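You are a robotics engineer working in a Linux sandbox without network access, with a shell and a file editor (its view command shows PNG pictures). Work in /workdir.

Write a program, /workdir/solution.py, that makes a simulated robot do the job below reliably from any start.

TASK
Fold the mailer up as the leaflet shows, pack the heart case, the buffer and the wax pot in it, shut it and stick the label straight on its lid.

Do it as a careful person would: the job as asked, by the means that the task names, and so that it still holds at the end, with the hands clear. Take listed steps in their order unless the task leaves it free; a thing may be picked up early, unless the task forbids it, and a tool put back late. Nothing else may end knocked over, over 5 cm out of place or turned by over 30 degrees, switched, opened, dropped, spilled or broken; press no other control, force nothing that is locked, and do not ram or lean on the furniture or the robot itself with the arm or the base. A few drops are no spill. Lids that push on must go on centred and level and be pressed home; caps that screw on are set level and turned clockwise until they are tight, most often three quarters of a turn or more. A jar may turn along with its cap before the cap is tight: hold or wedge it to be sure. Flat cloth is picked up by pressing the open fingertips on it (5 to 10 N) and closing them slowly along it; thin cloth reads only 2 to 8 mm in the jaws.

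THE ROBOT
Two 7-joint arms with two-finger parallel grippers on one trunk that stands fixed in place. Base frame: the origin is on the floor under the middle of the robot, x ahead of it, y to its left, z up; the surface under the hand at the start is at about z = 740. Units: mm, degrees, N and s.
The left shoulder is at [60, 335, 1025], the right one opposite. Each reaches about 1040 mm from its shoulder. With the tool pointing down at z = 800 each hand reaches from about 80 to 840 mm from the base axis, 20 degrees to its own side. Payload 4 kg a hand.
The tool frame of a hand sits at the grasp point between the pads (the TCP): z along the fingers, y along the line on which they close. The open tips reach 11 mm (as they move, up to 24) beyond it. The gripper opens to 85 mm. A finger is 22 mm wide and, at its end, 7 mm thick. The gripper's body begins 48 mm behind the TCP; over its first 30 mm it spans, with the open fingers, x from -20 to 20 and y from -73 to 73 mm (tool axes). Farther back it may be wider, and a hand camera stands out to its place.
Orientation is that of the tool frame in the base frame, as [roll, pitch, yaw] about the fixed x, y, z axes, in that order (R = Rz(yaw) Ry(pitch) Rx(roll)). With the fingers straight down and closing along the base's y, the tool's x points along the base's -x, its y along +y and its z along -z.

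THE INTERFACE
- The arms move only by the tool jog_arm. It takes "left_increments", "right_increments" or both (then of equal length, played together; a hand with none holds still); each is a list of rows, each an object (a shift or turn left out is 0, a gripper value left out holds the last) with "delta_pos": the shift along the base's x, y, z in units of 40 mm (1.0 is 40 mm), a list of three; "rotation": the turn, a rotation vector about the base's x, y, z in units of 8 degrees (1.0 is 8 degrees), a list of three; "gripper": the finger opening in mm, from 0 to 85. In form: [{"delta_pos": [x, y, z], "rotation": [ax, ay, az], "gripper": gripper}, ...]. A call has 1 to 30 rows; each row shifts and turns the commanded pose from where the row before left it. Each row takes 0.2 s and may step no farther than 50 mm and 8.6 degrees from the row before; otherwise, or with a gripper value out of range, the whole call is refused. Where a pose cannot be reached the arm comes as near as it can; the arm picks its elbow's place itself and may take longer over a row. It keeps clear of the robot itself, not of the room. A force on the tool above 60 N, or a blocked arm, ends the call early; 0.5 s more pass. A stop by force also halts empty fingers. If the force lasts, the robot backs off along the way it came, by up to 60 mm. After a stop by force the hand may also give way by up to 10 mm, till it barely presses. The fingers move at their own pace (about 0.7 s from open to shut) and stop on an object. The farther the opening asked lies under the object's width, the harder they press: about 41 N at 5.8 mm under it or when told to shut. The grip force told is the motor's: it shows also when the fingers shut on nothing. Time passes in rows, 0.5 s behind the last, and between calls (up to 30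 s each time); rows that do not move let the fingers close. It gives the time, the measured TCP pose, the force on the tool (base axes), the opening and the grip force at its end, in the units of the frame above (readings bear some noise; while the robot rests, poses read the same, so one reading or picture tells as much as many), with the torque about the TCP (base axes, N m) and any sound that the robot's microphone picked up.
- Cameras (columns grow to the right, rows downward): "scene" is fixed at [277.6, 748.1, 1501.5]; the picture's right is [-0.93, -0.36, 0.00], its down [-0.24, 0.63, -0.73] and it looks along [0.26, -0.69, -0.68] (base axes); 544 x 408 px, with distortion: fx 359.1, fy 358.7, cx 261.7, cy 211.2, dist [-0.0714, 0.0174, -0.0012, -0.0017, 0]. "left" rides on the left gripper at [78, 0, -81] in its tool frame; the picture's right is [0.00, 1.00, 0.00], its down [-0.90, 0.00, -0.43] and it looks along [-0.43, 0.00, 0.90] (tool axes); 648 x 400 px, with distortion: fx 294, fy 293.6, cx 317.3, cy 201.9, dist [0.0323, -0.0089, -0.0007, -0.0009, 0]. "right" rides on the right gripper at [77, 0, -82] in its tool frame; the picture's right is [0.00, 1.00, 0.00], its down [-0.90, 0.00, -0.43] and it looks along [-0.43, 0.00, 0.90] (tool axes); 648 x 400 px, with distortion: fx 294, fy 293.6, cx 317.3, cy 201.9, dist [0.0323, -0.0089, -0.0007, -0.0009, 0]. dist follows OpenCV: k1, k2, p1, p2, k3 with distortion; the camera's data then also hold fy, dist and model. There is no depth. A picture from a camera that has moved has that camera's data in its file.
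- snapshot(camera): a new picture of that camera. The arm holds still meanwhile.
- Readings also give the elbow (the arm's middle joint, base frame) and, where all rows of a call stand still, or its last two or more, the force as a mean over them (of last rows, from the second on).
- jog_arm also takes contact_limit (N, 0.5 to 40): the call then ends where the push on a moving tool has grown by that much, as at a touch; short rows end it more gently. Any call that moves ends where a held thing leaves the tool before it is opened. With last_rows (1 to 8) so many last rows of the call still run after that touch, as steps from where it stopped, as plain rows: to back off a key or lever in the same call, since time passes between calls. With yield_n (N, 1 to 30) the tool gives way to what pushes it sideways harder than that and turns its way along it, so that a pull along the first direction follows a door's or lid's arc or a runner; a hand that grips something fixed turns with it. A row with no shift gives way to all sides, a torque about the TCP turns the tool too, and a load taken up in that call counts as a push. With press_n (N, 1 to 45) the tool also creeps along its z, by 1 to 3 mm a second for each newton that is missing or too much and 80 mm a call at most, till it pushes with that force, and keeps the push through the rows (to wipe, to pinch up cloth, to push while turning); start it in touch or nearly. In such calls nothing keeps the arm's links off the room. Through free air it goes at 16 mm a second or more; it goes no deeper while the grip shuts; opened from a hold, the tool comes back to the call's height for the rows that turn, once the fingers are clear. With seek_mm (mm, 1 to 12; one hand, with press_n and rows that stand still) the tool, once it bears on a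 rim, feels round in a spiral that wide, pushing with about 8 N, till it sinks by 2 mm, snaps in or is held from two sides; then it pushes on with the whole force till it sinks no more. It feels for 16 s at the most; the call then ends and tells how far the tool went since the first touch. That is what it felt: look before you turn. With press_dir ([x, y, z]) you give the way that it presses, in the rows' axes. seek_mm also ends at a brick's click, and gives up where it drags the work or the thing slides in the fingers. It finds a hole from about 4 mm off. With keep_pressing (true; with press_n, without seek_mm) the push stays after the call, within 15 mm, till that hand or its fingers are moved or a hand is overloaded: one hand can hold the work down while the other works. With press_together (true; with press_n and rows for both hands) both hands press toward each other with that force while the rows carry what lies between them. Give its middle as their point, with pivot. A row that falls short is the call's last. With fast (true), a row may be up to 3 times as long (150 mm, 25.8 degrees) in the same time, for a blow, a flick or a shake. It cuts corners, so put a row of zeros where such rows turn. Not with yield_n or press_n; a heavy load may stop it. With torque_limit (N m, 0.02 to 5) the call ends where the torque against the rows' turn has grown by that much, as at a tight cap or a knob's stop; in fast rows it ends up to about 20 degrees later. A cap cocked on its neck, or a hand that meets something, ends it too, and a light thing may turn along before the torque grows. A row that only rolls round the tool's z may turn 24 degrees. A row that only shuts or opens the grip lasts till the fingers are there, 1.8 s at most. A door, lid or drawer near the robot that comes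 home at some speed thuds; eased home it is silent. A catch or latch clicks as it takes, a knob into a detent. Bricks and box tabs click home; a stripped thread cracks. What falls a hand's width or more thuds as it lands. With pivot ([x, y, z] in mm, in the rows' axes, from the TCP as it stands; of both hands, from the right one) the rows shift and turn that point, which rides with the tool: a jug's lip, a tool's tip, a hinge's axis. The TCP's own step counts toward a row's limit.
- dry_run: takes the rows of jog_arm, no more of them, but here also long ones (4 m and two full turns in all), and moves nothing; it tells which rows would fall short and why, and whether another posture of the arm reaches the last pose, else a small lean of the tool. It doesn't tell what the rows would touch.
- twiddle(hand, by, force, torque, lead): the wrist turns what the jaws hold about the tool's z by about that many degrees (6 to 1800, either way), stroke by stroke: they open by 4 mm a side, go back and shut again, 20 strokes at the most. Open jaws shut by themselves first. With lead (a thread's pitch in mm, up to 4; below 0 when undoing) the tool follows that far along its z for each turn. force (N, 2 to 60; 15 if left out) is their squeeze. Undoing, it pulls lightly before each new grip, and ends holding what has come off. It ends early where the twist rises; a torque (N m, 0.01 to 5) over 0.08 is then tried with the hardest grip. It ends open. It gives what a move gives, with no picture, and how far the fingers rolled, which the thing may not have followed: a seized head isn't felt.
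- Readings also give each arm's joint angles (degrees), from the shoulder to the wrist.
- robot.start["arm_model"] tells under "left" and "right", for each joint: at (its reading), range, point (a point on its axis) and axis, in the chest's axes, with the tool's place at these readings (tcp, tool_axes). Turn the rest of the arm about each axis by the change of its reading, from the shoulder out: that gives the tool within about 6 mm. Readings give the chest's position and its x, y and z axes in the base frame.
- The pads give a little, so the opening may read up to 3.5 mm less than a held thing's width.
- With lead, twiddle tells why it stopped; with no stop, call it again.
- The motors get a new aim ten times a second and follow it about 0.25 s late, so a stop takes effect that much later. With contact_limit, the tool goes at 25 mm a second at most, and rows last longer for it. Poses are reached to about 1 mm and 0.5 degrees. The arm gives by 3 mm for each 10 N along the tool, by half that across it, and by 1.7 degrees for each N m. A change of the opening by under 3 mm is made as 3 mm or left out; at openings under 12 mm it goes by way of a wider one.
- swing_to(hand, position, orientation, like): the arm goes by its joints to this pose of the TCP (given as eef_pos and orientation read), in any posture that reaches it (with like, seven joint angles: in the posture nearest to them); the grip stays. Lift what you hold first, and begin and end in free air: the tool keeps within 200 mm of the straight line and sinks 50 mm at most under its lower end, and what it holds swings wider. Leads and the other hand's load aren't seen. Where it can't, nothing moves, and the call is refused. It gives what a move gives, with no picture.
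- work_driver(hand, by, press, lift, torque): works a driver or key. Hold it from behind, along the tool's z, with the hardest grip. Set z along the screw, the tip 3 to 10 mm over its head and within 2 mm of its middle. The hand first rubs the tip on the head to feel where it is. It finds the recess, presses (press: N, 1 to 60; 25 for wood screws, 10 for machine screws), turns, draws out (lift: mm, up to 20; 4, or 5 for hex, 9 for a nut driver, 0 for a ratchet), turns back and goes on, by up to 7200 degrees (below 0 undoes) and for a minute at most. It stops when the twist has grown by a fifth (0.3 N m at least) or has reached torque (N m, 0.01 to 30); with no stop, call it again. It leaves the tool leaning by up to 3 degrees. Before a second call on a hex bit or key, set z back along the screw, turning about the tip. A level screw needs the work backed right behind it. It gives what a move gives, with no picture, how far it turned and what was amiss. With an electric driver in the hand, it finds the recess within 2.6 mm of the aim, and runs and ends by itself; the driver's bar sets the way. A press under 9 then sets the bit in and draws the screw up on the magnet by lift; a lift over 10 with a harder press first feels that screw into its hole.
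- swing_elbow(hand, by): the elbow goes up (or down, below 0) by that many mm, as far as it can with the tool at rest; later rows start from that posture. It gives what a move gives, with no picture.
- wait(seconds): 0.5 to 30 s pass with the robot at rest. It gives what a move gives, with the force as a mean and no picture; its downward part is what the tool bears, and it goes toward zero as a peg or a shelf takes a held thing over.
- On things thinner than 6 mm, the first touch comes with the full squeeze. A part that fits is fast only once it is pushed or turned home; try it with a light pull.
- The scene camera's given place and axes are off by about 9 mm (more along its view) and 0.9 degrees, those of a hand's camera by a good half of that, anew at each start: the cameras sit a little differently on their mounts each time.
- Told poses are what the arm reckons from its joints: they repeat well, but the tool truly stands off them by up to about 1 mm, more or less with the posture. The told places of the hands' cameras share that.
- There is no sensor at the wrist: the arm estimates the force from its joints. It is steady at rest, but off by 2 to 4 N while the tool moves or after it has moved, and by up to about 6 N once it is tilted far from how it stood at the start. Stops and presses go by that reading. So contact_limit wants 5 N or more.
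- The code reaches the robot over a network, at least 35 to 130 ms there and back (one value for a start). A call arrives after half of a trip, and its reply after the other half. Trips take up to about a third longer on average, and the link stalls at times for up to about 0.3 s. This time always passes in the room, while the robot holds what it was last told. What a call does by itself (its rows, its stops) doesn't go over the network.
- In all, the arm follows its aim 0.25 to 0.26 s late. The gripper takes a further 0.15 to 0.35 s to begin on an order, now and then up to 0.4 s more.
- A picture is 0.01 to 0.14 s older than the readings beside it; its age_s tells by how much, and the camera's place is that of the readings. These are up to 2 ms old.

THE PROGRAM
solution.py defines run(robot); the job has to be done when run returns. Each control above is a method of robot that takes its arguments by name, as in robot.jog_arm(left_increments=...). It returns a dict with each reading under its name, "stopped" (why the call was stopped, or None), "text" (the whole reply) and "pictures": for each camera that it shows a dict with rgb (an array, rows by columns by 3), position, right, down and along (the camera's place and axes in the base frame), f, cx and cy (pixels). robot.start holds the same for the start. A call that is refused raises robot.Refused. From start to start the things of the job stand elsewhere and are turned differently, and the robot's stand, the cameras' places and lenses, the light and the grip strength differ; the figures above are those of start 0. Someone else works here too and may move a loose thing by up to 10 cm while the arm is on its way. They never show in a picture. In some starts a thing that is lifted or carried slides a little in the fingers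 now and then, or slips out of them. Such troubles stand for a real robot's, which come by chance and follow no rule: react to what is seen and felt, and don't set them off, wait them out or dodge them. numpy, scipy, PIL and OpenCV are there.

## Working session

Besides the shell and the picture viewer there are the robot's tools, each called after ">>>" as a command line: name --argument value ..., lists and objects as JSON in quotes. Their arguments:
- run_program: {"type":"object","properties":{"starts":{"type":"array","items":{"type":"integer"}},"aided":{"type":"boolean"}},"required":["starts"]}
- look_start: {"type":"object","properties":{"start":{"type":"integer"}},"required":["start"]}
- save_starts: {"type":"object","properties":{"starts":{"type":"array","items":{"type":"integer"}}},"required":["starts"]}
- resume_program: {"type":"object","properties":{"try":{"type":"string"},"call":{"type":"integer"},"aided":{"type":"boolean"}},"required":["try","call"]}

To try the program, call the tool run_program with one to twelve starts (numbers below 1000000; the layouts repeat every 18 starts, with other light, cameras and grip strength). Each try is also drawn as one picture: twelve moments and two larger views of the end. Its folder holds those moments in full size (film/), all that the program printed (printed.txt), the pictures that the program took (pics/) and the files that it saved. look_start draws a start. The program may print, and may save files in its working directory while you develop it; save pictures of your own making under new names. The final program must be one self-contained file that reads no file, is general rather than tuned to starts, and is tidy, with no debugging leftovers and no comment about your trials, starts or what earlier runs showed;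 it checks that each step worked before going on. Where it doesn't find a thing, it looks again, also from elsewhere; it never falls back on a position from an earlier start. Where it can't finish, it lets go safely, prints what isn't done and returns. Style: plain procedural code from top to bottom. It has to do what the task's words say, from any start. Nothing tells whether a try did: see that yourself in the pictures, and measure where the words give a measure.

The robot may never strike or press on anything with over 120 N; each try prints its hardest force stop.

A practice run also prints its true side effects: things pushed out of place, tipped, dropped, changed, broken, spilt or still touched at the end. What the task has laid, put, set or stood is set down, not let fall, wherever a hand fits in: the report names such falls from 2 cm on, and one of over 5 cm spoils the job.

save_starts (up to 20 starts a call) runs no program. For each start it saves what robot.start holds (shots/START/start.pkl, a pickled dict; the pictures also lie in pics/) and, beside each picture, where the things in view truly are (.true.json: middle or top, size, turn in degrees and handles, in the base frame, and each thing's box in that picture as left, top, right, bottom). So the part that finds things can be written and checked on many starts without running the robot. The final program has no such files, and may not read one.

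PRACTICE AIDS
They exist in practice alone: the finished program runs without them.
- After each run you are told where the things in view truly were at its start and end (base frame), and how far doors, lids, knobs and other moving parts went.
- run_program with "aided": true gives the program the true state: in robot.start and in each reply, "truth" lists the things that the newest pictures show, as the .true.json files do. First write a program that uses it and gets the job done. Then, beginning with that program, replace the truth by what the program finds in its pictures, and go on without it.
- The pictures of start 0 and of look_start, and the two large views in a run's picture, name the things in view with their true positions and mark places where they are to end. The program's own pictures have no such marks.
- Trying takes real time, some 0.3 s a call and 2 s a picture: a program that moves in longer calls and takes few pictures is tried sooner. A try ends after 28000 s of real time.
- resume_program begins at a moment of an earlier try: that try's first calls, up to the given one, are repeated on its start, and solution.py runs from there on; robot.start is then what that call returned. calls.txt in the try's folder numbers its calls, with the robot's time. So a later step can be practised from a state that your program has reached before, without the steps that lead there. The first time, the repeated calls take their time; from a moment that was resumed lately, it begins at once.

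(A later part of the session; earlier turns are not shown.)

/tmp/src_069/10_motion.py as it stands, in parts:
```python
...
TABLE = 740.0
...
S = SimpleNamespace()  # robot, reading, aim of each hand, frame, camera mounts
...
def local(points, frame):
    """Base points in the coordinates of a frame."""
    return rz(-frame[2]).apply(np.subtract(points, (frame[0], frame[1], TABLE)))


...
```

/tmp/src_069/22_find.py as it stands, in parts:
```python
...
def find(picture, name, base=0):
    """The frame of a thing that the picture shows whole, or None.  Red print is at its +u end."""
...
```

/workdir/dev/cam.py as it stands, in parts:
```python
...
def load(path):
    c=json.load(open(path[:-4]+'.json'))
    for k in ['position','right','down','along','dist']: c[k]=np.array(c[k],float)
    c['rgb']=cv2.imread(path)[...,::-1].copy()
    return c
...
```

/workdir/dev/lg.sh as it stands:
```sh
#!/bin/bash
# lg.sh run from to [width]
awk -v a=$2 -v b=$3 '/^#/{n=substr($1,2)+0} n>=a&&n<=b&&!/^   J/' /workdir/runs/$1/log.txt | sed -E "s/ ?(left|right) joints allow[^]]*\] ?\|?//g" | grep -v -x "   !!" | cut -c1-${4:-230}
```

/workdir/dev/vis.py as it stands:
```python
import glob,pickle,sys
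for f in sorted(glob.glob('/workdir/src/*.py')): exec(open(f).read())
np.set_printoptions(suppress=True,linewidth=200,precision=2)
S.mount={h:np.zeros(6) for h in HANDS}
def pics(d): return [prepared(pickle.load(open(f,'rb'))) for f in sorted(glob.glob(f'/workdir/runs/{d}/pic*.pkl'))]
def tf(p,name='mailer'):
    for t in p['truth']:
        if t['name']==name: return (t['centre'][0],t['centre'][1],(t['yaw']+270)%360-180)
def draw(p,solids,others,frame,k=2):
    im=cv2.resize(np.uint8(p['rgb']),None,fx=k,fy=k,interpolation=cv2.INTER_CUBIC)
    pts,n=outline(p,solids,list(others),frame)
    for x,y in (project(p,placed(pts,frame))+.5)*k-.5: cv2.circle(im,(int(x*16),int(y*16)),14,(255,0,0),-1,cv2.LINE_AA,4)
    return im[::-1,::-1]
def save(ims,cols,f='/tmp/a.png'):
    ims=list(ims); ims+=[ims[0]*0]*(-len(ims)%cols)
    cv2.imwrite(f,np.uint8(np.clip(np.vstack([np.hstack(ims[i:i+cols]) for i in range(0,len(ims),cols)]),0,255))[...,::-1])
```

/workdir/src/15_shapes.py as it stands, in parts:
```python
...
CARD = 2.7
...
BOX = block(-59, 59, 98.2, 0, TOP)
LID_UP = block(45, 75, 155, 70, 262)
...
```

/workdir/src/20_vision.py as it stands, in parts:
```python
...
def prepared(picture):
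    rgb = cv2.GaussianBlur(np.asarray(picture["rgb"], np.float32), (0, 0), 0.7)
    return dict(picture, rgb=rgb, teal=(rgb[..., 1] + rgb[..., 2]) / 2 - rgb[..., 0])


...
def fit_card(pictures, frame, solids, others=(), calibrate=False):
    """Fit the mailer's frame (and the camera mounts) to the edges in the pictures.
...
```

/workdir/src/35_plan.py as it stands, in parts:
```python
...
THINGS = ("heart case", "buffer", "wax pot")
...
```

```bash
cd /workdir; for s in 1 4 12 3; do echo == $s; n=$(grep 'MARK pack' runs/070_start$s/log.txt | awk '{print $3}'); dev/lg.sh 070_start$s $n 400 170 | grep -E 'stow:|fit|packed|tuck_in|!!' | grep -v -E 'L\[-1[0-9].[0-9],26[0-9]|,11[0-9].[0-9]\] g[67]' | cut -d' ' -f1,3- | head -n 38; done 2>&1 | cut -c1-150 | head -120
```

```text
== 1
#117 left refit
  fit [501.9  56.5  -0. ] 0.99 (502.0, 56.0, 0.0)
#120 stow: L[3.2,-38.2,17.4] g61.6 F[0,2,4] |[502,56,741]0/0  h[3,-39,11]0/0
#131 left refit
  fit [502.   56.5  -0. ] 0.98 (502.0, 56.0, 0.0)
#134 stow: L[-26.7,30.6,25.5] g75.2 F[-2,3,3] |[504,55,741]0/0  b[-30,32,11]90/0
#145 left refit
  fit [503.1  55.2   0. ] 1.00 (504.0, 55.0, 0.0)
#148 stow: L[25.3,27.3,15.0] g55.7 F[0,1,5] |[504,55,741]0/0  w[26,27,11]-48/0
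#149 stow: L[-16.5,-0.4,118.7] g55.7 F[1,0,3] |[504,55,741]0/0 
#150 packed: L[3.4,0.2,134.1] g85.1 F[0,2,2] |[504,55,741]0/0 
#151 left refit
  fit [502.8  55.1   0.1] 0.97 (504.0, 55.0, 0.0)
#152 left packed
  packed ['heart case', 'buffer', 'wax pot']
#171 right refit
  fit [502.3  53.6   0.2] 0.90 (503.0, 55.0, 0.0)
#181 tuck_in: L[-12.7,-0.2,122.9] g50.4 F[-1,0,7] |[504,55,741]0/0 lid=46 tf=111
#182 tuck_in: L[-22.3,0.6,95.8] g50.4 F[0,0,6] R[-13.3,-100.2,70.8] g15.6 F[-2,-4,24] |[504,55,741]0/0 lid=64 tf=113
#183 tuck_in: L[-29.8,0.7,101.1] g47.1 F[2,1,2] R[-13.5,-99.5,71.7] g14.0 F[0,0,3] |[504,55,741]0/0 tf=106
  !! stopped in row 1 (left hand): the held thing left the tool; the commanded pose is now the measured one
#184 tuck_in: L[-30.9,0.5,100.1] g47.6 F[5,1,6] R[-13.7,-100.4,71.0] g15.6 F[-2,-3,26] |[504,55,741]0/0 
#185 tuck_in: L[-41.0,-0.5,95.7] g52.0 F[2,1,4] |[504,55,741]0/0 lid=72 tf=103
#186 tuck_in: L[-49.1,-0.5,73.5] g49.9 F[0,3,12] gap12/179 |[504,55,741]0/0 lid=91 rlw=126 tf=88
#187 tuck_in: gap12/179 |[504,55,741]0/0 
#188 tuck_in: L[-50.8,-0.3,98.4] g49.2 F[-1,2,2] |[504,55,741]0/0 
#191 right refit
  fit [501.6  52.4   0. ] 0.87 (503.0, 53.0, 0.0)
#199 left refit
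  fit [506.3  53.4   0. ] 0.82 (503.0, 53.0, 0.0)
== 4
#115 left refit
  fit [415.9   6.1   0.1] 0.99 (417.0, 6.0, 0.0)
#118 stow: L[3.1,-39.4,22.4] g61.6 F[0,1,3] |[417,6,741]0/0  h[2,-41,11]-1/0
#129 left refit
  fit [415.9   6.3   0.1] 0.98 (417.0, 6.0, 0.0)
#132 stow: L[-28.1,30.9,18.1] g75.2 F[0,0,1] |[417,4,741]0/0  h[4,-50,11]3/0 b[-27,32,11]-90/0
#133 stow: L[-16.3,-0.5,120.1] g75.2 F[0,0,0] |[417,4,741]0/0 
  !! stopped in row 4 (left hand): the held thing left the tool; the commanded pose is now the measured one
#142 stow: L[138.1,265.8,124.0] g44.5 F[-1,-1,1] |[417,4,741]0/0 
#153 left refit
  fit [416.1   5.6   0.3] 0.91 (417.0, 4.0, 0.0)
#156 stow: L[26.2,27.1,15.0] g55.5 F[0,1,2] |[417,4,741]0/0  w[29,28,11]97/0
#157 stow: L[-15.9,-0.1,119.2] g55.5 F[-1,2,1] |[417,4,741]0/0 
#158 packed: L[4.7,-0.3,134.5] g85.1 F[0,1,1] |[417,4,741]0/0 
#159 left refit
  fit [415.9   5.4   0.2] 0.98 (417.0, 4.0, 0.0)
#160 left packed
  packed ['heart case', 'buffer', 'wax pot']
#179 right refit
  fit [416.9   4.4   0.6] 0.93 (418.0, 4.0, 0.0)
#189 tuck_in: L[-11.3,0.1,124.0] g50.5 F[-3,2,6] |[418,5,741]0/0 lid=47 tf=109
#190 tuck_in: L[-22.0,0.7,96.6] g50.5 F[-4,1,3] |[418,5,741]0/0 lid=65 tf=111
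#191 tuck_in: L[-28.8,1.0,100.8] g47.9 F[2,0,2] |[418,5,741]0/0 lid=64 tf=106
#192 tuck_in: L[-40.3,0.6,96.8] g52.1 F[1,1,2] |[418,5,741]0/0 lid=71 tf=104
#193 tuck_in: L[-40.6,0.4,81.7] g53.6 F[7,3,20] gap13/180 |[418,5,741]0/0 lid=83 rlw=106 tf=96
#194 tuck_in: L[-42.5,0.4,79.9] g52.8 F[5,3,17] gap13/181 |[418,6,741]0/0 lid=85 rlw=111
#195 tuck_in: L[-49.5,0.3,99.6] g50.5 F[-1,0,0] |[418,6,741]0/0 
#198 right refit
  fit [416.8   3.7   0.4] 0.94 (418.0, 4.0, 0.0)
#206 left refit
  fit [415.4   4.2   0.6] 0.65 (418.0, 4.0, 0.0)
== 12
#99 left refit
  fit [434.8 109.8   0.4] 0.99 (435.0, 110.0, 0.0)
#102 stow: L[3.5,-39.0,16.5] g61.4 F[0,0,1] |[435,110,741]0/0  h[5,-41,11]1/0
#113 left refit
  fit [434.9 110.5   0.5] 0.98 (435.0, 110.0, 0.0)
#116 stow: L[-26.2,30.5,25.4] g75.1 F[0,0,-1] |[435,110,741]0/0  b[-27,33,11]89/0
#139 left refit
  fit [434.8 109.9   0.5] 0.99 (435.0, 110.0, 0.0)
#142 stow: L[26.9,27.2,15.5] g55.5 F[2,-1,0] |[435,110,741]0/0  h[4,-45,11]1/0 w[29,27,11]-11/0
#143 stow: L[-15.3,-0.1,118.7] g55.5 F[2,-2,0] |[435,110,741]0/0 
#144 packed: L[5.1,-0.7,134.8] g85.1 F[1,-1,2] |[435,110,741]0/0 
#145 left refit
  fit [434.9 109.8   0.5] 0.98 (435.0, 110.0, 0.0)
#146 left packed
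  packed ['heart case', 'buffer', 'wax pot']
#165 right refit
  fit [434.8 107.5   0.9] 0.90 (435.0, 110.0, 1.0)
#175 tuck_in: L[-12.9,0.8,123.3] g50.3 F[-7,-2,5] |[436,111,741]0/0 lid=47 tf=109
#176 tuck_in: L[-22.2,1.2,96.9] g50.3 F[-1,-1,2] |[436,111,741]0/0 lid=64 tf=113
#177 tuck_in: L[-31.0,1.0,101.5] g47.7 F[2,-1,0] R[-15.3,-98.5,72.1] g14.4 F[0,1,1] |[436,111,741]1/0 tf=106
  !! stopped in row 1 (left hand): the held thing left the tool; the commanded pose is now the measured one
#178 tuck_in: L[-32.0,0.7,99.0] g47.7 F[1,-1,1] R[-15.4,-98.3,70.8] g15.9 F[-7,-2,27] |[436,111,741]1/0 lid=66
#179 tuck_in: L[-40.9,0.2,96.2] g53.3 F[2,-1,2] |[436,111,741]1/0 lid=72 tf=104
#180 tuck_in: L[-47.7,-0.2,73.3] g51.1 F[2,1,10] gap10/179 |[436,111,741]1/0 lid=91 rlw=126 tf=88
#181 tuck_in: gap10/179 |[436,111,741]1/0 
#182 tuck_in: L[-50.9,0.3,98.2] g50.0 F[-2,0,1] |[436,111,741]1/0 
#185 right refit
  fit [434.2 106.4   1.1] 0.93 (435.0, 108.0, 1.0)
#193 left refit
  fit [440.1 108.4   1. ] 0.82 (435.0, 108.0, 1.0)
== 3
#138 left refit
  fit [508.6  -9.2   0.2] 0.97 (511.0, -9.0, 0.0)
#141 stow: L[4.6,-38.9,17.1] g60.7 F[0,0,1] |[511,-9,741]0/0  h[7,-38,11]0/0
#152 left refit
  fit [508.7  -9.4   0.2] 0.98 (511.0, -9.0, 0.0)
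#155 stow: L[-24.9,30.0,25.3] g75.1 F[2,2,0] |[512,-10,741]0/0  b[-21,33,11]-89/0
#166 left refit
  fit [510.1 -10.1   0.1] 0.72 (512.0, -10.0, 0.0)
#169 stow: L[27.6,28.3,15.0] g54.7 F[0,1,-1] |[512,-10,741]0/0  w[31,29,11]-31/0
#170 stow: L[-14.8,0.3,119.1] g54.7 F[1,0,-2] |[512,-10,741]0/0 
#171 packed: L[5.2,0.3,133.8] g84.7 F[1,-1,0] |[512,-10,741]0/0 
#172 left refit
  fit [510.2 -10.9   0.1] 0.79 (512.0, -10.0, 0.0)
#173 left packed
  packed ['heart case', 'buffer', 'wax pot']
#192 right refit
  fit [511.2 -12.1   0.2] 0.79 (512.0, -10.0, 0.0)
#202 tuck_in: L[-12.7,0.5,123.5] g49.9 F[-2,0,4] |[513,-9,741]0/0 lid=46 tf=110
#203 tuck_in: L[-22.6,0.7,96.4] g49.9 F[-2,-1,3] |[513,-9,741]0/0 lid=63 tf=114
#204 tuck_in: L[-29.2,2.0,101.1] g47.3 F[1,0,1] R[-13.7,-101.2,71.5] g13.9 F[1,0,2] |[512,-8,741]1/0 tf=106
  !! stopped in row 1 (left hand): the held thing left the tool; the commanded pose is now the measured one
#205 tuck_in: L[-31.3,0.0,100.4] g47.5 F[3,2,0] R[-13.6,-102.0,69.7] g16.3 F[-2,-5,26] |[512,-8,741]1/0 
#206 tuck_in: L[-42.0,-0.3,95.5] g52.8 F[-1,1,0] |[512,-8,741]1/0 lid=72 tf=103
#207 tuck_in: L[-49.7,-0.8,73.3] g50.9 F[0,3,8] gap14/180 |[512,-8,741]1/0 lid=91 tf=88
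#208 tuck_in: gap14/180 |[512,-8,741]1/0 
```

```bash
cd /workdir; cat > /tmp/v1.py <<'E'
exec(open('/workdir/dev/vis.py').read())
ims=[]
for run,n in [('070_start1',152),('070_start4',160),('070_start12',146),('070_start3',173)]:
    p=prepared(pickle.load(open(f'/workdir/runs/{run}/pic{n:03d}.pkl','rb'))); S.mount=p['mount']; S.frame=p['frame']
    f,_,sh=fit_card([p],S.frame,[BOX],[LID_UP]); print(run,np.array(f),tf(p))
    ims.append(draw(p,[BOX],[LID_UP],f,1))
    for name in THINGS:
        r=find(p,name,CARD); t=[t for t in p['truth'] if t['name']==name]
        print('  ',name,r and np.r_[local((*r[:2],TABLE),f)[:2],r[2]-f[2]],t and local(t[0]['centre'],tf(p)),t[0]['size'])
save(ims,2)
E
python /tmp/v1.py; for s in 1 12 3; do grep -A1 -E 'crease_tuck_flap|tuck_in' runs/070_start$s/log.txt | grep -E 'R\[|rlw' | cut -c1-170; echo; done
```

```text
070_start1 [502.83  55.11   0.03] (504.0, 55.0, 0.0)
   heart case [   5.34  -43.04 -179.82] [  4. -44.  11.] [90.0, 56.0, 16.0]
   buffer None [-31.  33.  11.] [70.0, 40.0, 16.0]
   wax pot None [25. 28. 11.] [50.0, 50.0, 17.0]
070_start4 [416.26   5.41   0.25] (417.0, 4.0, 0.0)
   heart case [   4.4   -47.94 -177.85] [  3. -48.  11.] [90.0, 56.0, 16.0]
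   buffer [-24.09  33.77  89.73] [-28.  34.  11.] [70.0, 40.0, 16.0]
   wax pot None [28. 30. 11.] [50.0, 50.0, 17.0]
070_start12 [434.52 110.06   0.53] (435.0, 110.0, 0.0)
   heart case [   4.56  -44.48 -179.86] [  4. -45.  11.] [90.0, 56.0, 16.0]
   buffer [-23.73  32.83  89.31] [-27.  33.  11.] [70.0, 40.0, 16.0]
   wax pot None [29. 27. 11.] [50.0, 50.0, 17.0]
070_start3 [510.14 -11.04   0.06] (512.0, -10.0, 0.0)
   heart case [   6.95  -39.66 -179.72] [  6. -40.  11.] [90.0, 56.0, 16.0]
   buffer [-23.23  33.36  90.85] [-23.  34.  11.] [70.0, 40.0, 16.0]
   wax pot None [29. 30. 11.] [50.0, 50.0, 17.0]
#170 t323 crease_tuck_flap: R[-13.5,-103.1,109.6] g14.0 F[2,0,-2] |[503,55,742]0/0 
#172 t324 crease_tuck_flap: R[-15.1,-102.3,77.2] g14.0 F[0,-1,0] |[503,55,742]0/0 
#173 t326 crease_tuck_flap: R[-14.4,-101.0,70.9] g15.6 F[-3,-5,24] |[503,55,741]0/0 riw=86 rwt=94
#182 t349 tuck_in: L[-22.3,0.6,95.8] g50.4 F[0,0,6] R[-13.3,-100.2,70.8] g15.6 F[-2,-4,24] |[504,55,741]0/0 lid=64 tf=113
#183 t350 tuck_in: L[-29.8,0.7,101.1] g47.1 F[2,1,2] R[-13.5,-99.5,71.7] g14.0 F[0,0,3] |[504,55,741]0/0 tf=106
#184 t351 tuck_in: L[-30.9,0.5,100.1] g47.6 F[5,1,6] R[-13.7,-100.4,71.0] g15.6 F[-2,-3,26] |[504,55,741]0/0 
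#186 t354 tuck_in: L[-49.1,-0.5,73.5] g49.9 F[0,3,12] gap12/179 |[504,55,741]0/0 lid=91 rlw=126 tf=88

#164 t325 crease_tuck_flap: R[-14.9,-101.2,110.4] g14.1 F[-1,0,-2] |[435,110,742]1/0 
#166 t326 crease_tuck_flap: R[-15.8,-101.3,78.0] g14.1 F[1,1,-1] |[435,110,742]1/0 
#167 t327 crease_tuck_flap: R[-15.5,-100.2,71.0] g15.5 F[-4,-6,24] |[435,110,741]1/0 riw=86 rwt=94
#177 t352 tuck_in: L[-31.0,1.0,101.5] g47.7 F[2,-1,0] R[-15.3,-98.5,72.1] g14.4 F[0,1,1] |[436,111,741]1/0 tf=106
#178 t353 tuck_in: L[-32.0,0.7,99.0] g47.7 F[1,-1,1] R[-15.4,-98.3,70.8] g15.9 F[-7,-2,27] |[436,111,741]1/0 lid=66
#180 t356 tuck_in: L[-47.7,-0.2,73.3] g51.1 F[2,1,10] gap10/179 |[436,111,741]1/0 lid=91 rlw=126 tf=88

#191 t386 crease_tuck_flap: L[59.7,57.3,173.9] g2.9 F[2,-1,5] R[-15.6,-101.9,112.0] g13.9 F[0,0,1] |[512,-10,741]0/0 
#193 t387 crease_tuck_flap: R[-15.2,-101.8,78.4] g13.9 F[1,1,1] |[512,-10,742]0/0 
#194 t388 crease_tuck_flap: R[-14.3,-102.1,71.5] g16.3 F[-2,-4,27] |[512,-10,741]0/0 
#204 t414 tuck_in: L[-29.2,2.0,101.1] g47.3 F[1,0,1] R[-13.7,-101.2,71.5] g13.9 F[1,0,2] |[512,-8,741]1/0 tf=106
#205 t415 tuck_in: L[-31.3,0.0,100.4] g47.5 F[3,2,0] R[-13.6,-102.0,69.7] g16.3 F[-2,-5,26] |[512,-8,741]1/0 
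```

View /tmp/a.png

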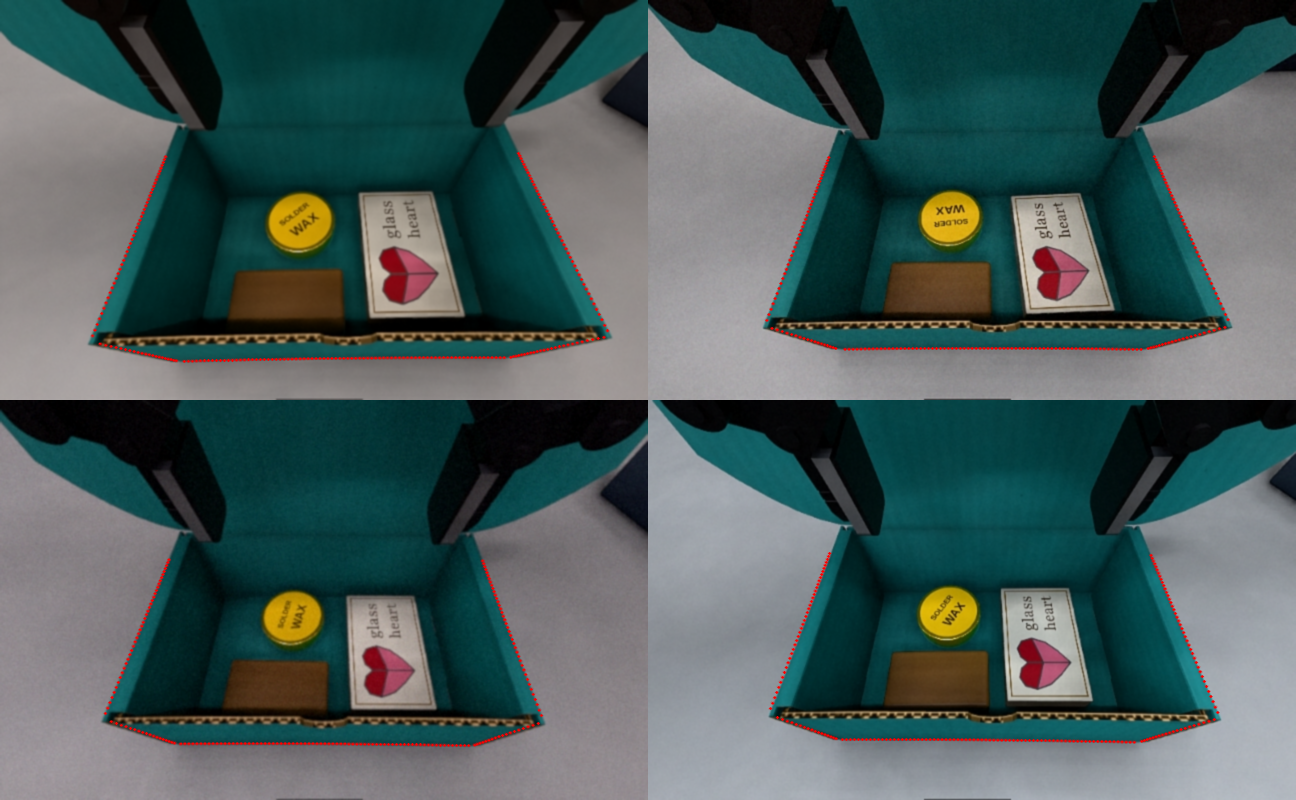

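```bash
cd /workdir; for s in 1 4 12 3; do echo == $s; grep -E '[lr]lw=' runs/070_start$s/log.txt | sed -E 's/^(#[0-9]+) t[0-9]+ ([a-z_]+):.*\|/\1 \2 /' | cut -c1-100 | tr '\n' ';'; echo; done; dev/lg.sh 070_start4 133 150 170; dev/lg.sh 070_start12 116 137 170
```

```text
== 1
#158 fold_wing [505,54,742]0/0 llw=172;#160 fold_wing [504,55,742]0/0 llw=100;#167 fold_wing [506,55,742]1/0 llw=98 rlw=172 h[8,-45,11]1/0 b[-28,32,11]91/0 w[28,27,12]-47/0;#169 fold_wing [503,54,742]0/0 rlw=100 h[4,-45,11]1/0 b[-31,32,11]91/0 w[25,27,11]-48/0;#186 tuck_in [504,55,741]0/0 lid=91 rlw=126 tf=88;
== 4
#166 fold_wing [418,4,742]-1/0 llw=172 b[-25,33,11]-91/0 w[31,27,12]96/0;#168 fold_wing [416,5,742]0/0 llw=100 b[-28,33,11]-90/0 w[28,28,11]96/0;#171 take_corner [416,5,741]0/0 llw=98;#175 fold_wing [418,5,742]1/0 rlw=172;#177 fold_wing [418,5,741]0/0 llw=96 rlw=100;#182 crease_tuck_flap [418,5,741]0/0 llw=94;#193 tuck_in [418,5,741]0/0 lid=83 rlw=106 tf=96;#194 tuck_in [418,6,741]0/0 lid=85 rlw=111;
== 12
#152 fold_wing [437,109,742]0/0 llw=172 h[6,-46,11]-0/0 b[-25,33,11]89/0 w[31,26,12]-12/0;#154 fold_wing [434,110,742]0/0 llw=100 h[3,-45,11]1/0 b[-29,33,11]89/0 w[27,27,11]-11/0;#161 fold_wing [437,110,742]1/0 rlw=172 h[7,-45,11]2/0;#163 fold_wing [435,110,742]1/0 rlw=100 h[4,-45,11]1/0;#180 tuck_in [436,111,741]1/0 lid=91 rlw=126 tf=88;#198 lay_label [435,108,741]1/0 rlw=124;#201 lay_label [435,108,741]1/0 rlw=126;
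== 3
#179 fold_wing [513,-10,742]-1/0 llw=172 b[-20,34,11]-90/0 w[32,29,12]-32/0;#181 fold_wing [511,-11,741]0/0 llw=100 b[-23,33,11]-89/0 w[29,29,11]-31/0;#188 fold_wing [513,-9,742]1/0 llw=97 rlw=172;#190 fold_wing [513,-9,741]1/0 rlw=100;
#133 t236 stow: L[-16.3,-0.5,120.1] g75.2 F[0,0,0] |[417,4,741]0/0 
#134 t239 pack: L[-15.7,265.5,141.0] g85.1 F[0,0,0] |[417,4,741]0/0 
MARK pick_up12 134
#135 t241 look_closely: L[164.1,237.0,141.9] g85.1 F[-1,1,2] |[417,4,741]0/0 
#136 pic left look_closely
   find wax pot [617.3 236.5  78.2] ([618.0, 237.0, 748.0], 114.0, 0)
#137 t243 pick_up: L[199.5,229.9,79.8] g72.6 F[-1,1,1] |[417,4,741]0/0 
#138 pic left pick_up
   find wax pot [616.6 237.   20.3] ([618.0, 237.0, 748.0], 114.0, 0)
#139 t244 pick_up: L[198.9,229.5,14.7] g72.6 F[-1,1,2] |[417,4,741]0/0 
#140 t246 pick_up: L[200.4,230.5,9.3] g49.0 F[-1,1,2] |[417,4,741]0/0 
#141 t248 carry: L[138.1,266.0,37.7] g44.5 F[-1,0,1] |[417,4,741]0/0  w[203,264,8]114/0
   !! stopped in row 4 (left hand): the held thing left the tool; the commanded pose is now the measured one
#142 t249 stow: L[138.1,265.8,124.0] g44.5 F[-1,-1,1] |[417,4,741]0/0 
MARK pick_up13 142
#143 t251 look_closely: L[106.7,268.4,144.8] g84.7 F[-1,1,1] |[417,4,741]0/0 
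#144 pic left look_closely
   find wax pot [616.6 270.5 176.8] ([618.0, 271.0, 748.0], 114.0, 0)
#145 t252 look_closely: L[164.7,267.9,141.9] g84.7 F[-1,1,1] |[417,4,741]0/0 
#146 pic left look_closely
   find wax pot [617.6 270.4 171.6] ([618.0, 271.0, 748.0], 114.0, 0)
#147 t255 pick_up: L[200.1,263.2,78.6] g71.8 F[-1,0,1] |[417,4,741]0/0 
#148 pic left pick_up
   find wax pot [616.6 271.2 173.1] ([618.0, 271.0, 748.0], 114.0, 0)
#149 t256 pick_up: L[198.6,263.2,13.6] g71.8 F[-1,0,1] |[417,4,741]0/0 
#150 t258 pick_up: L[200.3,264.3,8.4] g49.8 F[-1,0,1] |[417,4,741]0/0 
#116 t230 stow: L[-26.2,30.5,25.4] g75.1 F[0,0,-1] |[435,110,741]0/0  b[-27,33,11]89/0
#117 t232 stow: L[-14.4,-0.1,119.2] g75.1 F[0,-1,-1] |[435,110,741]0/0 
#118 t235 pack: L[-15.0,264.6,139.1] g85.1 F[-1,-2,0] |[435,110,741]0/0 
MARK pick_up10 118
#119 t238 look_closely: L[222.3,185.7,135.1] g85.1 F[1,0,-2] |[435,110,741]0/0 
#120 pic left look_closely
   find wax pot [707.7 293.5 176.1] ([709.0, 294.0, 748.0], -2.0, 0)
#121 t241 pick_up: L[272.0,181.0,77.5] g72.2 F[1,-2,-2] |[435,110,741]0/0 
#122 pic left pick_up
   find wax pot [707.5 294.1  -2.7] ([709.0, 294.0, 748.0], -2.0, 0)
#123 t242 pick_up: L[274.6,178.4,19.2] g73.3 F[3,-2,9] |[435,110,741]0/0  w[265,122,8]3/0
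#124 t244 pick_up: L[278.9,177.5,17.4] g46.2 F[4,-5,12] |[435,110,741]0/0  w[264,137,8]5/0
#125 t247 carry: L[-14.7,263.9,40.6] g44.4 F[0,-1,-1] |[435,110,741]0/0  w[259,141,8]5/0
#126 t249 stow: L[-14.0,264.5,123.7] g44.4 F[0,-2,-1] |[435,110,741]0/0 
MARK pick_up11 126
#127 t252 look_closely: L[-22.7,264.5,146.9] g84.7 F[2,-2,2] |[435,110,741]0/0 
#128 pic left look_closely
   find wax pot None ([693.0, 253.0, 748.0], 5.0, 0)
#129 t256 go_to_lookout: L[-33.6,140.7,340.0] g84.7 F[0,-3,0] |[435,110,741]0/0 
#130 pic left seek
   find wax pot [692.4 252.8  16.5] ([693.0, 253.0, 748.0], 5.0, 0)
#131 t259 look_closely: L[209.5,147.3,136.9] g84.7 F[3,-1,0] |[435,110,741]0/0 
#132 pic left look_closely
   find wax pot [693.  252.5 172. ] ([693.0, 253.0, 748.0], 5.0, 0)
#133 t261 pick_up: L[257.4,139.3,78.7] g72.9 F[3,-1,1] |[435,110,741]0/0 
#134 pic left pick_up
   find wax pot [691.6 252.2  14.8] ([693.0, 253.0, 748.0], 5.0, 0)
#135 t262 pick_up: L[256.5,140.0,13.9] g72.9 F[1,-1,-1] |[435,110,741]0/0 
#136 t264 pick_up: L[257.4,139.7,8.7] g49.6 F[1,-2,-2] |[435,110,741]0/0 
#137 t266 carry: L[-14.4,264.4,43.1] g49.6 F[2,-2,-1] |[435,110,741]0/0  w[-12,264,43]-12/0
```

```bash
cd /workdir; dev/lg.sh 070_start1 116 120 170; dev/lg.sh 070_start1 130 135 170;  dev/lg.sh 070_start4 116 118 170; dev/lg.sh 070_start4 130 133 170; dev/lg.sh 070_start12 114 116 170; dev/lg.sh 070_start3 153 155 170;  dev/lg.sh 070_start1 146 148 170; grep -E 'MARK' runs/070_start3/log.txt | tr '\n' ' '
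```

```text
#116 t219 carry: L[-15.4,1.2,118.0] g55.2 F[0,2,2] |[502,56,741]0/0 fw=89 h[-15,1,120]0/0
#117 pic left refit
   fit [501.9  56.5  -0. ] 0.99 (502.0, 56.0, 0.0)
#118 t221 carry: L[3.0,-38.3,75.1] g55.2 F[1,1,2] |[502,56,741]0/0  h[3,-38,77]0/15
#119 t222 carry: L[3.3,-38.6,16.1] g55.2 F[0,1,5] |[502,56,741]0/0  h[3,-38,18]0/14
#120 t223 stow: L[3.2,-38.2,17.4] g61.6 F[0,2,4] |[502,56,741]0/0  h[3,-39,11]0/0
#130 t245 carry: L[-16.3,-0.8,116.7] g69.9 F[-1,1,2] |[502,56,741]0/0  b[-19,-1,120]90/0
#131 pic left refit
   fit [502.   56.5  -0. ] 0.98 (502.0, 56.0, 0.0)
#132 t246 carry: L[-27.4,30.4,69.4] g69.9 F[0,1,3] |[502,56,741]0/0  b[-30,29,73]90/15
#133 t247 carry: L[-26.5,30.5,23.5] g69.9 F[-2,5,21] |[504,55,741]0/0  h[5,-41,11]0/0 b[-29,30,27]90/14
#134 t249 stow: L[-26.7,30.6,25.5] g75.2 F[-2,3,3] |[504,55,741]0/0  b[-30,32,11]90/0
#135 t251 stow: L[-16.8,-0.5,118.7] g75.2 F[0,3,1] |[504,55,741]0/0 
#116 t210 carry: L[4.1,-39.0,74.9] g55.1 F[0,0,1] |[417,6,741]0/0  h[4,-40,69]0/15
#117 t212 carry: L[3.4,-39.6,21.3] g55.5 F[-2,2,14] |[417,6,741]0/0  h[2,-41,17]0/12
#118 t213 stow: L[3.1,-39.4,22.4] g61.6 F[0,1,3] |[417,6,741]0/0  h[2,-41,11]-1/0
#130 t232 carry: L[-28.3,30.4,69.8] g69.9 F[-1,0,1] |[417,6,741]0/0  b[-27,30,72]-90/15
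#131 t234 carry: L[-28.0,31.5,16.6] g69.9 F[0,1,2] |[417,4,741]0/0  h[4,-46,11]1/0 b[-27,31,19]-90/14
#132 t235 stow: L[-28.1,30.9,18.1] g75.2 F[0,0,1] |[417,4,741]0/0  h[4,-50,11]3/0 b[-27,32,11]-90/0
#133 t236 stow: L[-16.3,-0.5,120.1] g75.2 F[0,0,0] |[417,4,741]0/0 
#114 t226 carry: L[-26.7,30.5,69.4] g69.9 F[1,-2,1] |[435,110,741]0/0  b[-28,29,73]90/15
#115 t228 carry: L[-26.1,30.9,23.4] g69.9 F[-3,5,20] |[435,110,741]0/0  b[-27,30,27]90/13
#116 t230 stow: L[-26.2,30.5,25.4] g75.1 F[0,0,-1] |[435,110,741]0/0  b[-27,33,11]89/0
#153 t306 carry: L[-26.4,30.3,70.1] g70.1 F[0,1,-2] |[511,-9,741]0/0  b[-23,31,73]-90/15
#154 t308 carry: L[-24.7,30.0,23.3] g70.1 F[-2,4,14] |[512,-10,741]0/0  b[-21,30,26]-90/14
#155 t310 stow: L[-24.9,30.0,25.3] g75.1 F[2,2,0] |[512,-10,741]0/0  b[-21,33,11]-89/0
#146 t269 carry: L[18.5,27.2,89.3] g49.7 F[1,0,2] |[504,55,741]0/0  w[19,27,90]-48/10
#147 t270 carry: L[26.2,27.0,14.4] g49.7 F[1,1,6] |[504,55,741]0/0  w[26,27,15]-48/10
#148 t272 stow: L[25.3,27.3,15.0] g55.7 F[0,1,5] |[504,55,741]0/0  w[26,27,11]-48/0
MARK draw_aside1 16 MARK raise_front_wall2 20 MARK raise_front_wall3 47 MARK fold_walls4 62 MARK raise_back_wall5 64 MARK fold_side_wall6 78 MARK change_sides7 94 MARK fold_side_wall8 106 MARK pack9 126 MARK pick_up10 129 MARK pick_up11 143 MARK pick_up12 157 MARK shut_lid13 173 MARK crease_tuck_flap14 190 MARK stick_label15 212 MARK lay_label16 220 
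```

```bash
cd /workdir; dev/lg.sh 070_start3 5 64 175 | grep -v -E '^   find (heart|buffer|wax|label)'
```

```text
#5 t8 survey_blank: L[59.8,131.1,280.7] g85.2 F[1,-1,2] R[59.9,-130.0,279.8] g85.2 F[0,0,0] |[551,-88,741]-8/0 
#6 pic left survey_blank
#7 pic right survey_blank
#8 t12 survey_blank: L[39.9,110.2,229.9] g85.2 F[1,-2,0] R[-119.8,-130.0,229.4] g85.2 F[0,-1,1] |[551,-88,741]-8/0 
#9 pic left survey_blank
#10 pic right survey_blank
   fit [551.  -89.4  -8. ] 0.88 (551.0, -88.0, -8.0)
#11 t22 go_to_lookout: L[-196.6,315.4,340.2] g85.2 F[0,0,0] |[551,-88,741]-8/0 
#12 pic left seek
#13 t24 go_to_lookout: L[-89.0,411.7,339.8] g85.2 F[0,0,-1] |[551,-88,741]-8/0 
#14 pic left seek
   choose_place [506. -22.   0.]
#15 t29 look_closely: L[164.0,285.5,124.6] g85.2 F[1,0,0] |[551,-88,741]-8/0 
#16 pic left look_closely
MARK draw_aside1 16
#17 t31 draw_aside: L[236.5,278.1,24.3] g0.0 F[2,0,0] |[551,-88,741]-8/0 
#18 t36 draw_aside: L[127.6,443.8,24.1] g0.0 F[0,1,-2] |[551,-88,741]-8/0  h[132,442,8]127/0
#19 t38 look_closely: L[71.5,436.9,133.3] g85.2 F[0,-1,0] |[551,-88,741]-8/0 
#20 pic left look_closely
MARK raise_front_wall2 20
#21 t40 raise_front_wall: L[39.7,149.9,209.5] g0.0 F[1,0,2] R[-149.5,-10.1,149.7] g85.2 F[0,-1,1] |[551,-88,741]-8/0 
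#22 t43 raise_front_wall: L[44.9,119.6,199.6] g0.0 F[1,-1,1] |[551,-88,741]-8/0 
#23 pic right refit
   fit [551.6 -89.1  -8.1] 0.94 (551.0, -88.0, -8.0)
#24 t45 raise_front_wall: L[45.7,41.6,16.3] g0.0 F[1,0,1] R[-154.8,0.2,11.8] g50.4 F[1,0,1] |[551,-88,741]-8/0 
#25 pic left refit
   fit [551.3 -89.3  -8.2] 0.88 (551.0, -88.0, -8.0)
#26 t47 crease_front_wall: L[41.9,41.7,6.7] g0.0 F[3,0,28] R[-151.3,0.1,0.2] g49.9 F[0,1,0] |[551,-88,741]-8/0 
#27 t48 crease_front_wall: R[-146.6,0.7,0.6] g50.9 F[-15,0,6] |[551,-88,741]-8/0 
#28 t50 crease_front_wall: R[-146.7,-2.3,4.3] g50.4 F[-16,-2,3] |[553,-89,741]-7/0 
#29 t54 crease_front_wall: L[45.0,42.5,6.4] g0.0 F[8,0,27] R[-14.1,-0.4,26.8] g49.9 F[1,0,1] gap23/191 |[558,-90,741]-5/0 
#30 t62 crease_front_wall: gap23/191 |[558,-90,741]-5/0 
#31 t64 crease_front_wall: R[-90.1,0.3,65.6] g54.5 F[1,-2,-1] |[558,-90,741]-5/0 
#32 t68 raise_front_wall: L[45.0,130.1,119.7] g0.0 F[1,-1,2] R[-61.0,-59.5,210.2] g85.2 F[0,-1,-1] |[555,-89,741]-5/0 
#33 pic right refit
   fit [554.6 -88.7  -4.8] 1.00 (555.0, -89.0, -5.0)
#34 t70 raise_front_wall: R[-61.7,-29.8,44.0] g72.5 F[0,-1,1] |[555,-89,741]-5/0 
#35 t72 raise_front_wall: R[-58.5,-30.3,42.5] g0.0 F[1,1,0] |[555,-89,741]-5/0 
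#36 t74 raise_front_wall: R[-61.5,-60.3,209.6] g85.2 F[1,0,1] |[555,-89,741]-5/0 
#37 t81 go_to_lookout: L[-181.9,325.2,327.6] g0.0 F[0,-1,-2] |[555,-89,741]-5/0 
#38 t82 go_to_lookout: L[-181.9,325.2,340.5] g85.2 F[0,-1,-2] |[555,-89,741]-5/0 
#39 t87 go_to_lookout: R[-140.5,-173.9,340.5] g85.2 F[-1,-1,0] |[555,-89,741]-5/0 
#40 pic left survey_blank
#41 pic right survey_blank
#42 t90 survey_blank: L[60.7,130.2,279.6] g85.2 F[0,-2,1] R[60.3,-130.6,279.5] g85.2 F[-1,0,1] |[555,-89,741]-5/0 
#43 pic left survey_blank
#44 pic right survey_blank
#45 t93 survey_blank: L[40.0,109.8,231.3] g85.2 F[2,0,2] R[-120.0,-130.2,230.3] g85.2 F[2,0,0] |[555,-89,741]-5/0 
#46 pic left survey_blank
#47 pic right survey_blank
   fit [555.1 -90.   -4.8] 0.93 (555.0, -89.0, -5.0)
   choose_place [510.1  -9.    0. ]
MARK raise_front_wall3 47
#48 t98 raise_front_wall: L[39.7,149.5,209.2] g0.0 F[2,0,1] R[-149.8,-10.1,150.0] g85.2 F[2,0,0] |[555,-89,741]-5/0 
#49 t101 raise_front_wall: L[45.0,119.3,199.4] g0.0 F[1,0,0] |[555,-89,741]-5/0 
#50 pic right refit
   fit [555.4 -89.5  -4.8] 0.95 (555.0, -89.0, -5.0)
#51 t103 raise_front_wall: L[44.9,41.3,15.4] g0.0 F[2,-2,2] R[-154.6,-0.1,11.7] g49.9 F[0,0,1] |[555,-89,741]-5/0 
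#52 pic left refit
   fit [556.4 -90.   -5. ] 0.88 (555.0, -89.0, -5.0)
#53 t105 crease_front_wall: L[41.6,41.6,6.6] g0.0 F[5,0,26] R[-151.7,-0.7,-0.1] g49.9 F[0,-1,1] |[555,-89,741]-5/0 
#54 t106 crease_front_wall: R[-146.2,0.2,0.2] g50.4 F[-13,0,3] |[555,-89,741]-5/0 
#55 t109 crease_front_wall: R[-145.1,-3.2,5.0] g50.9 F[-12,-2,4] |[556,-89,741]-5/0 fw=7
#56 t113 crease_front_wall: L[44.7,41.9,6.8] g0.0 F[8,-1,26] R[-17.7,4.6,32.6] g42.7 F[-8,0,13] |[560,-90,741]-3/0 fw=148 lfe=-29 rfe=-29
#57 t121 crease_front_wall: R[-16.7,1.3,31.2] g50.9 F[-5,-2,8] gap25/188 |[560,-90,741]-3/0 fw=150 lfe=-38 rfe=-38
#58 t122 crease_front_wall: R[-90.6,-0.6,65.5] g54.0 F[1,-1,-1] |[560,-90,741]-3/0 fw=88 lfe=-18 rfe=-18
#59 t126 raise_front_wall: L[45.4,129.5,119.6] g0.0 F[3,-2,1] R[-61.7,-60.3,209.6] g84.7 F[2,0,-1] |[558,-89,741]-3/0 
#60 pic right refit
   fit [557.1 -88.5  -2.4] 1.00 (558.0, -89.0, -3.0)
#61 t128 raise_front_wall: R[-62.6,-30.2,44.2] g72.0 F[2,-1,1] |[558,-89,741]-3/0 
#62 t129 raise_front_wall: R[-59.0,-30.3,41.8] g2.9 F[1,0,1] |[557,-89,742]-2/0 fw=90
MARK fold_walls4 62
#63 t130 slide_mailer: R[-59.2,-30.5,43.8] g2.9 F[0,-1,0] |[556,-89,743]-2/1 
#64 t132 slide_mailer: R[-58.8,-29.8,41.7] g2.9 F[1,-1,1] |[510,-9,742]0/0 
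MARK raise_back_wall5 64
```

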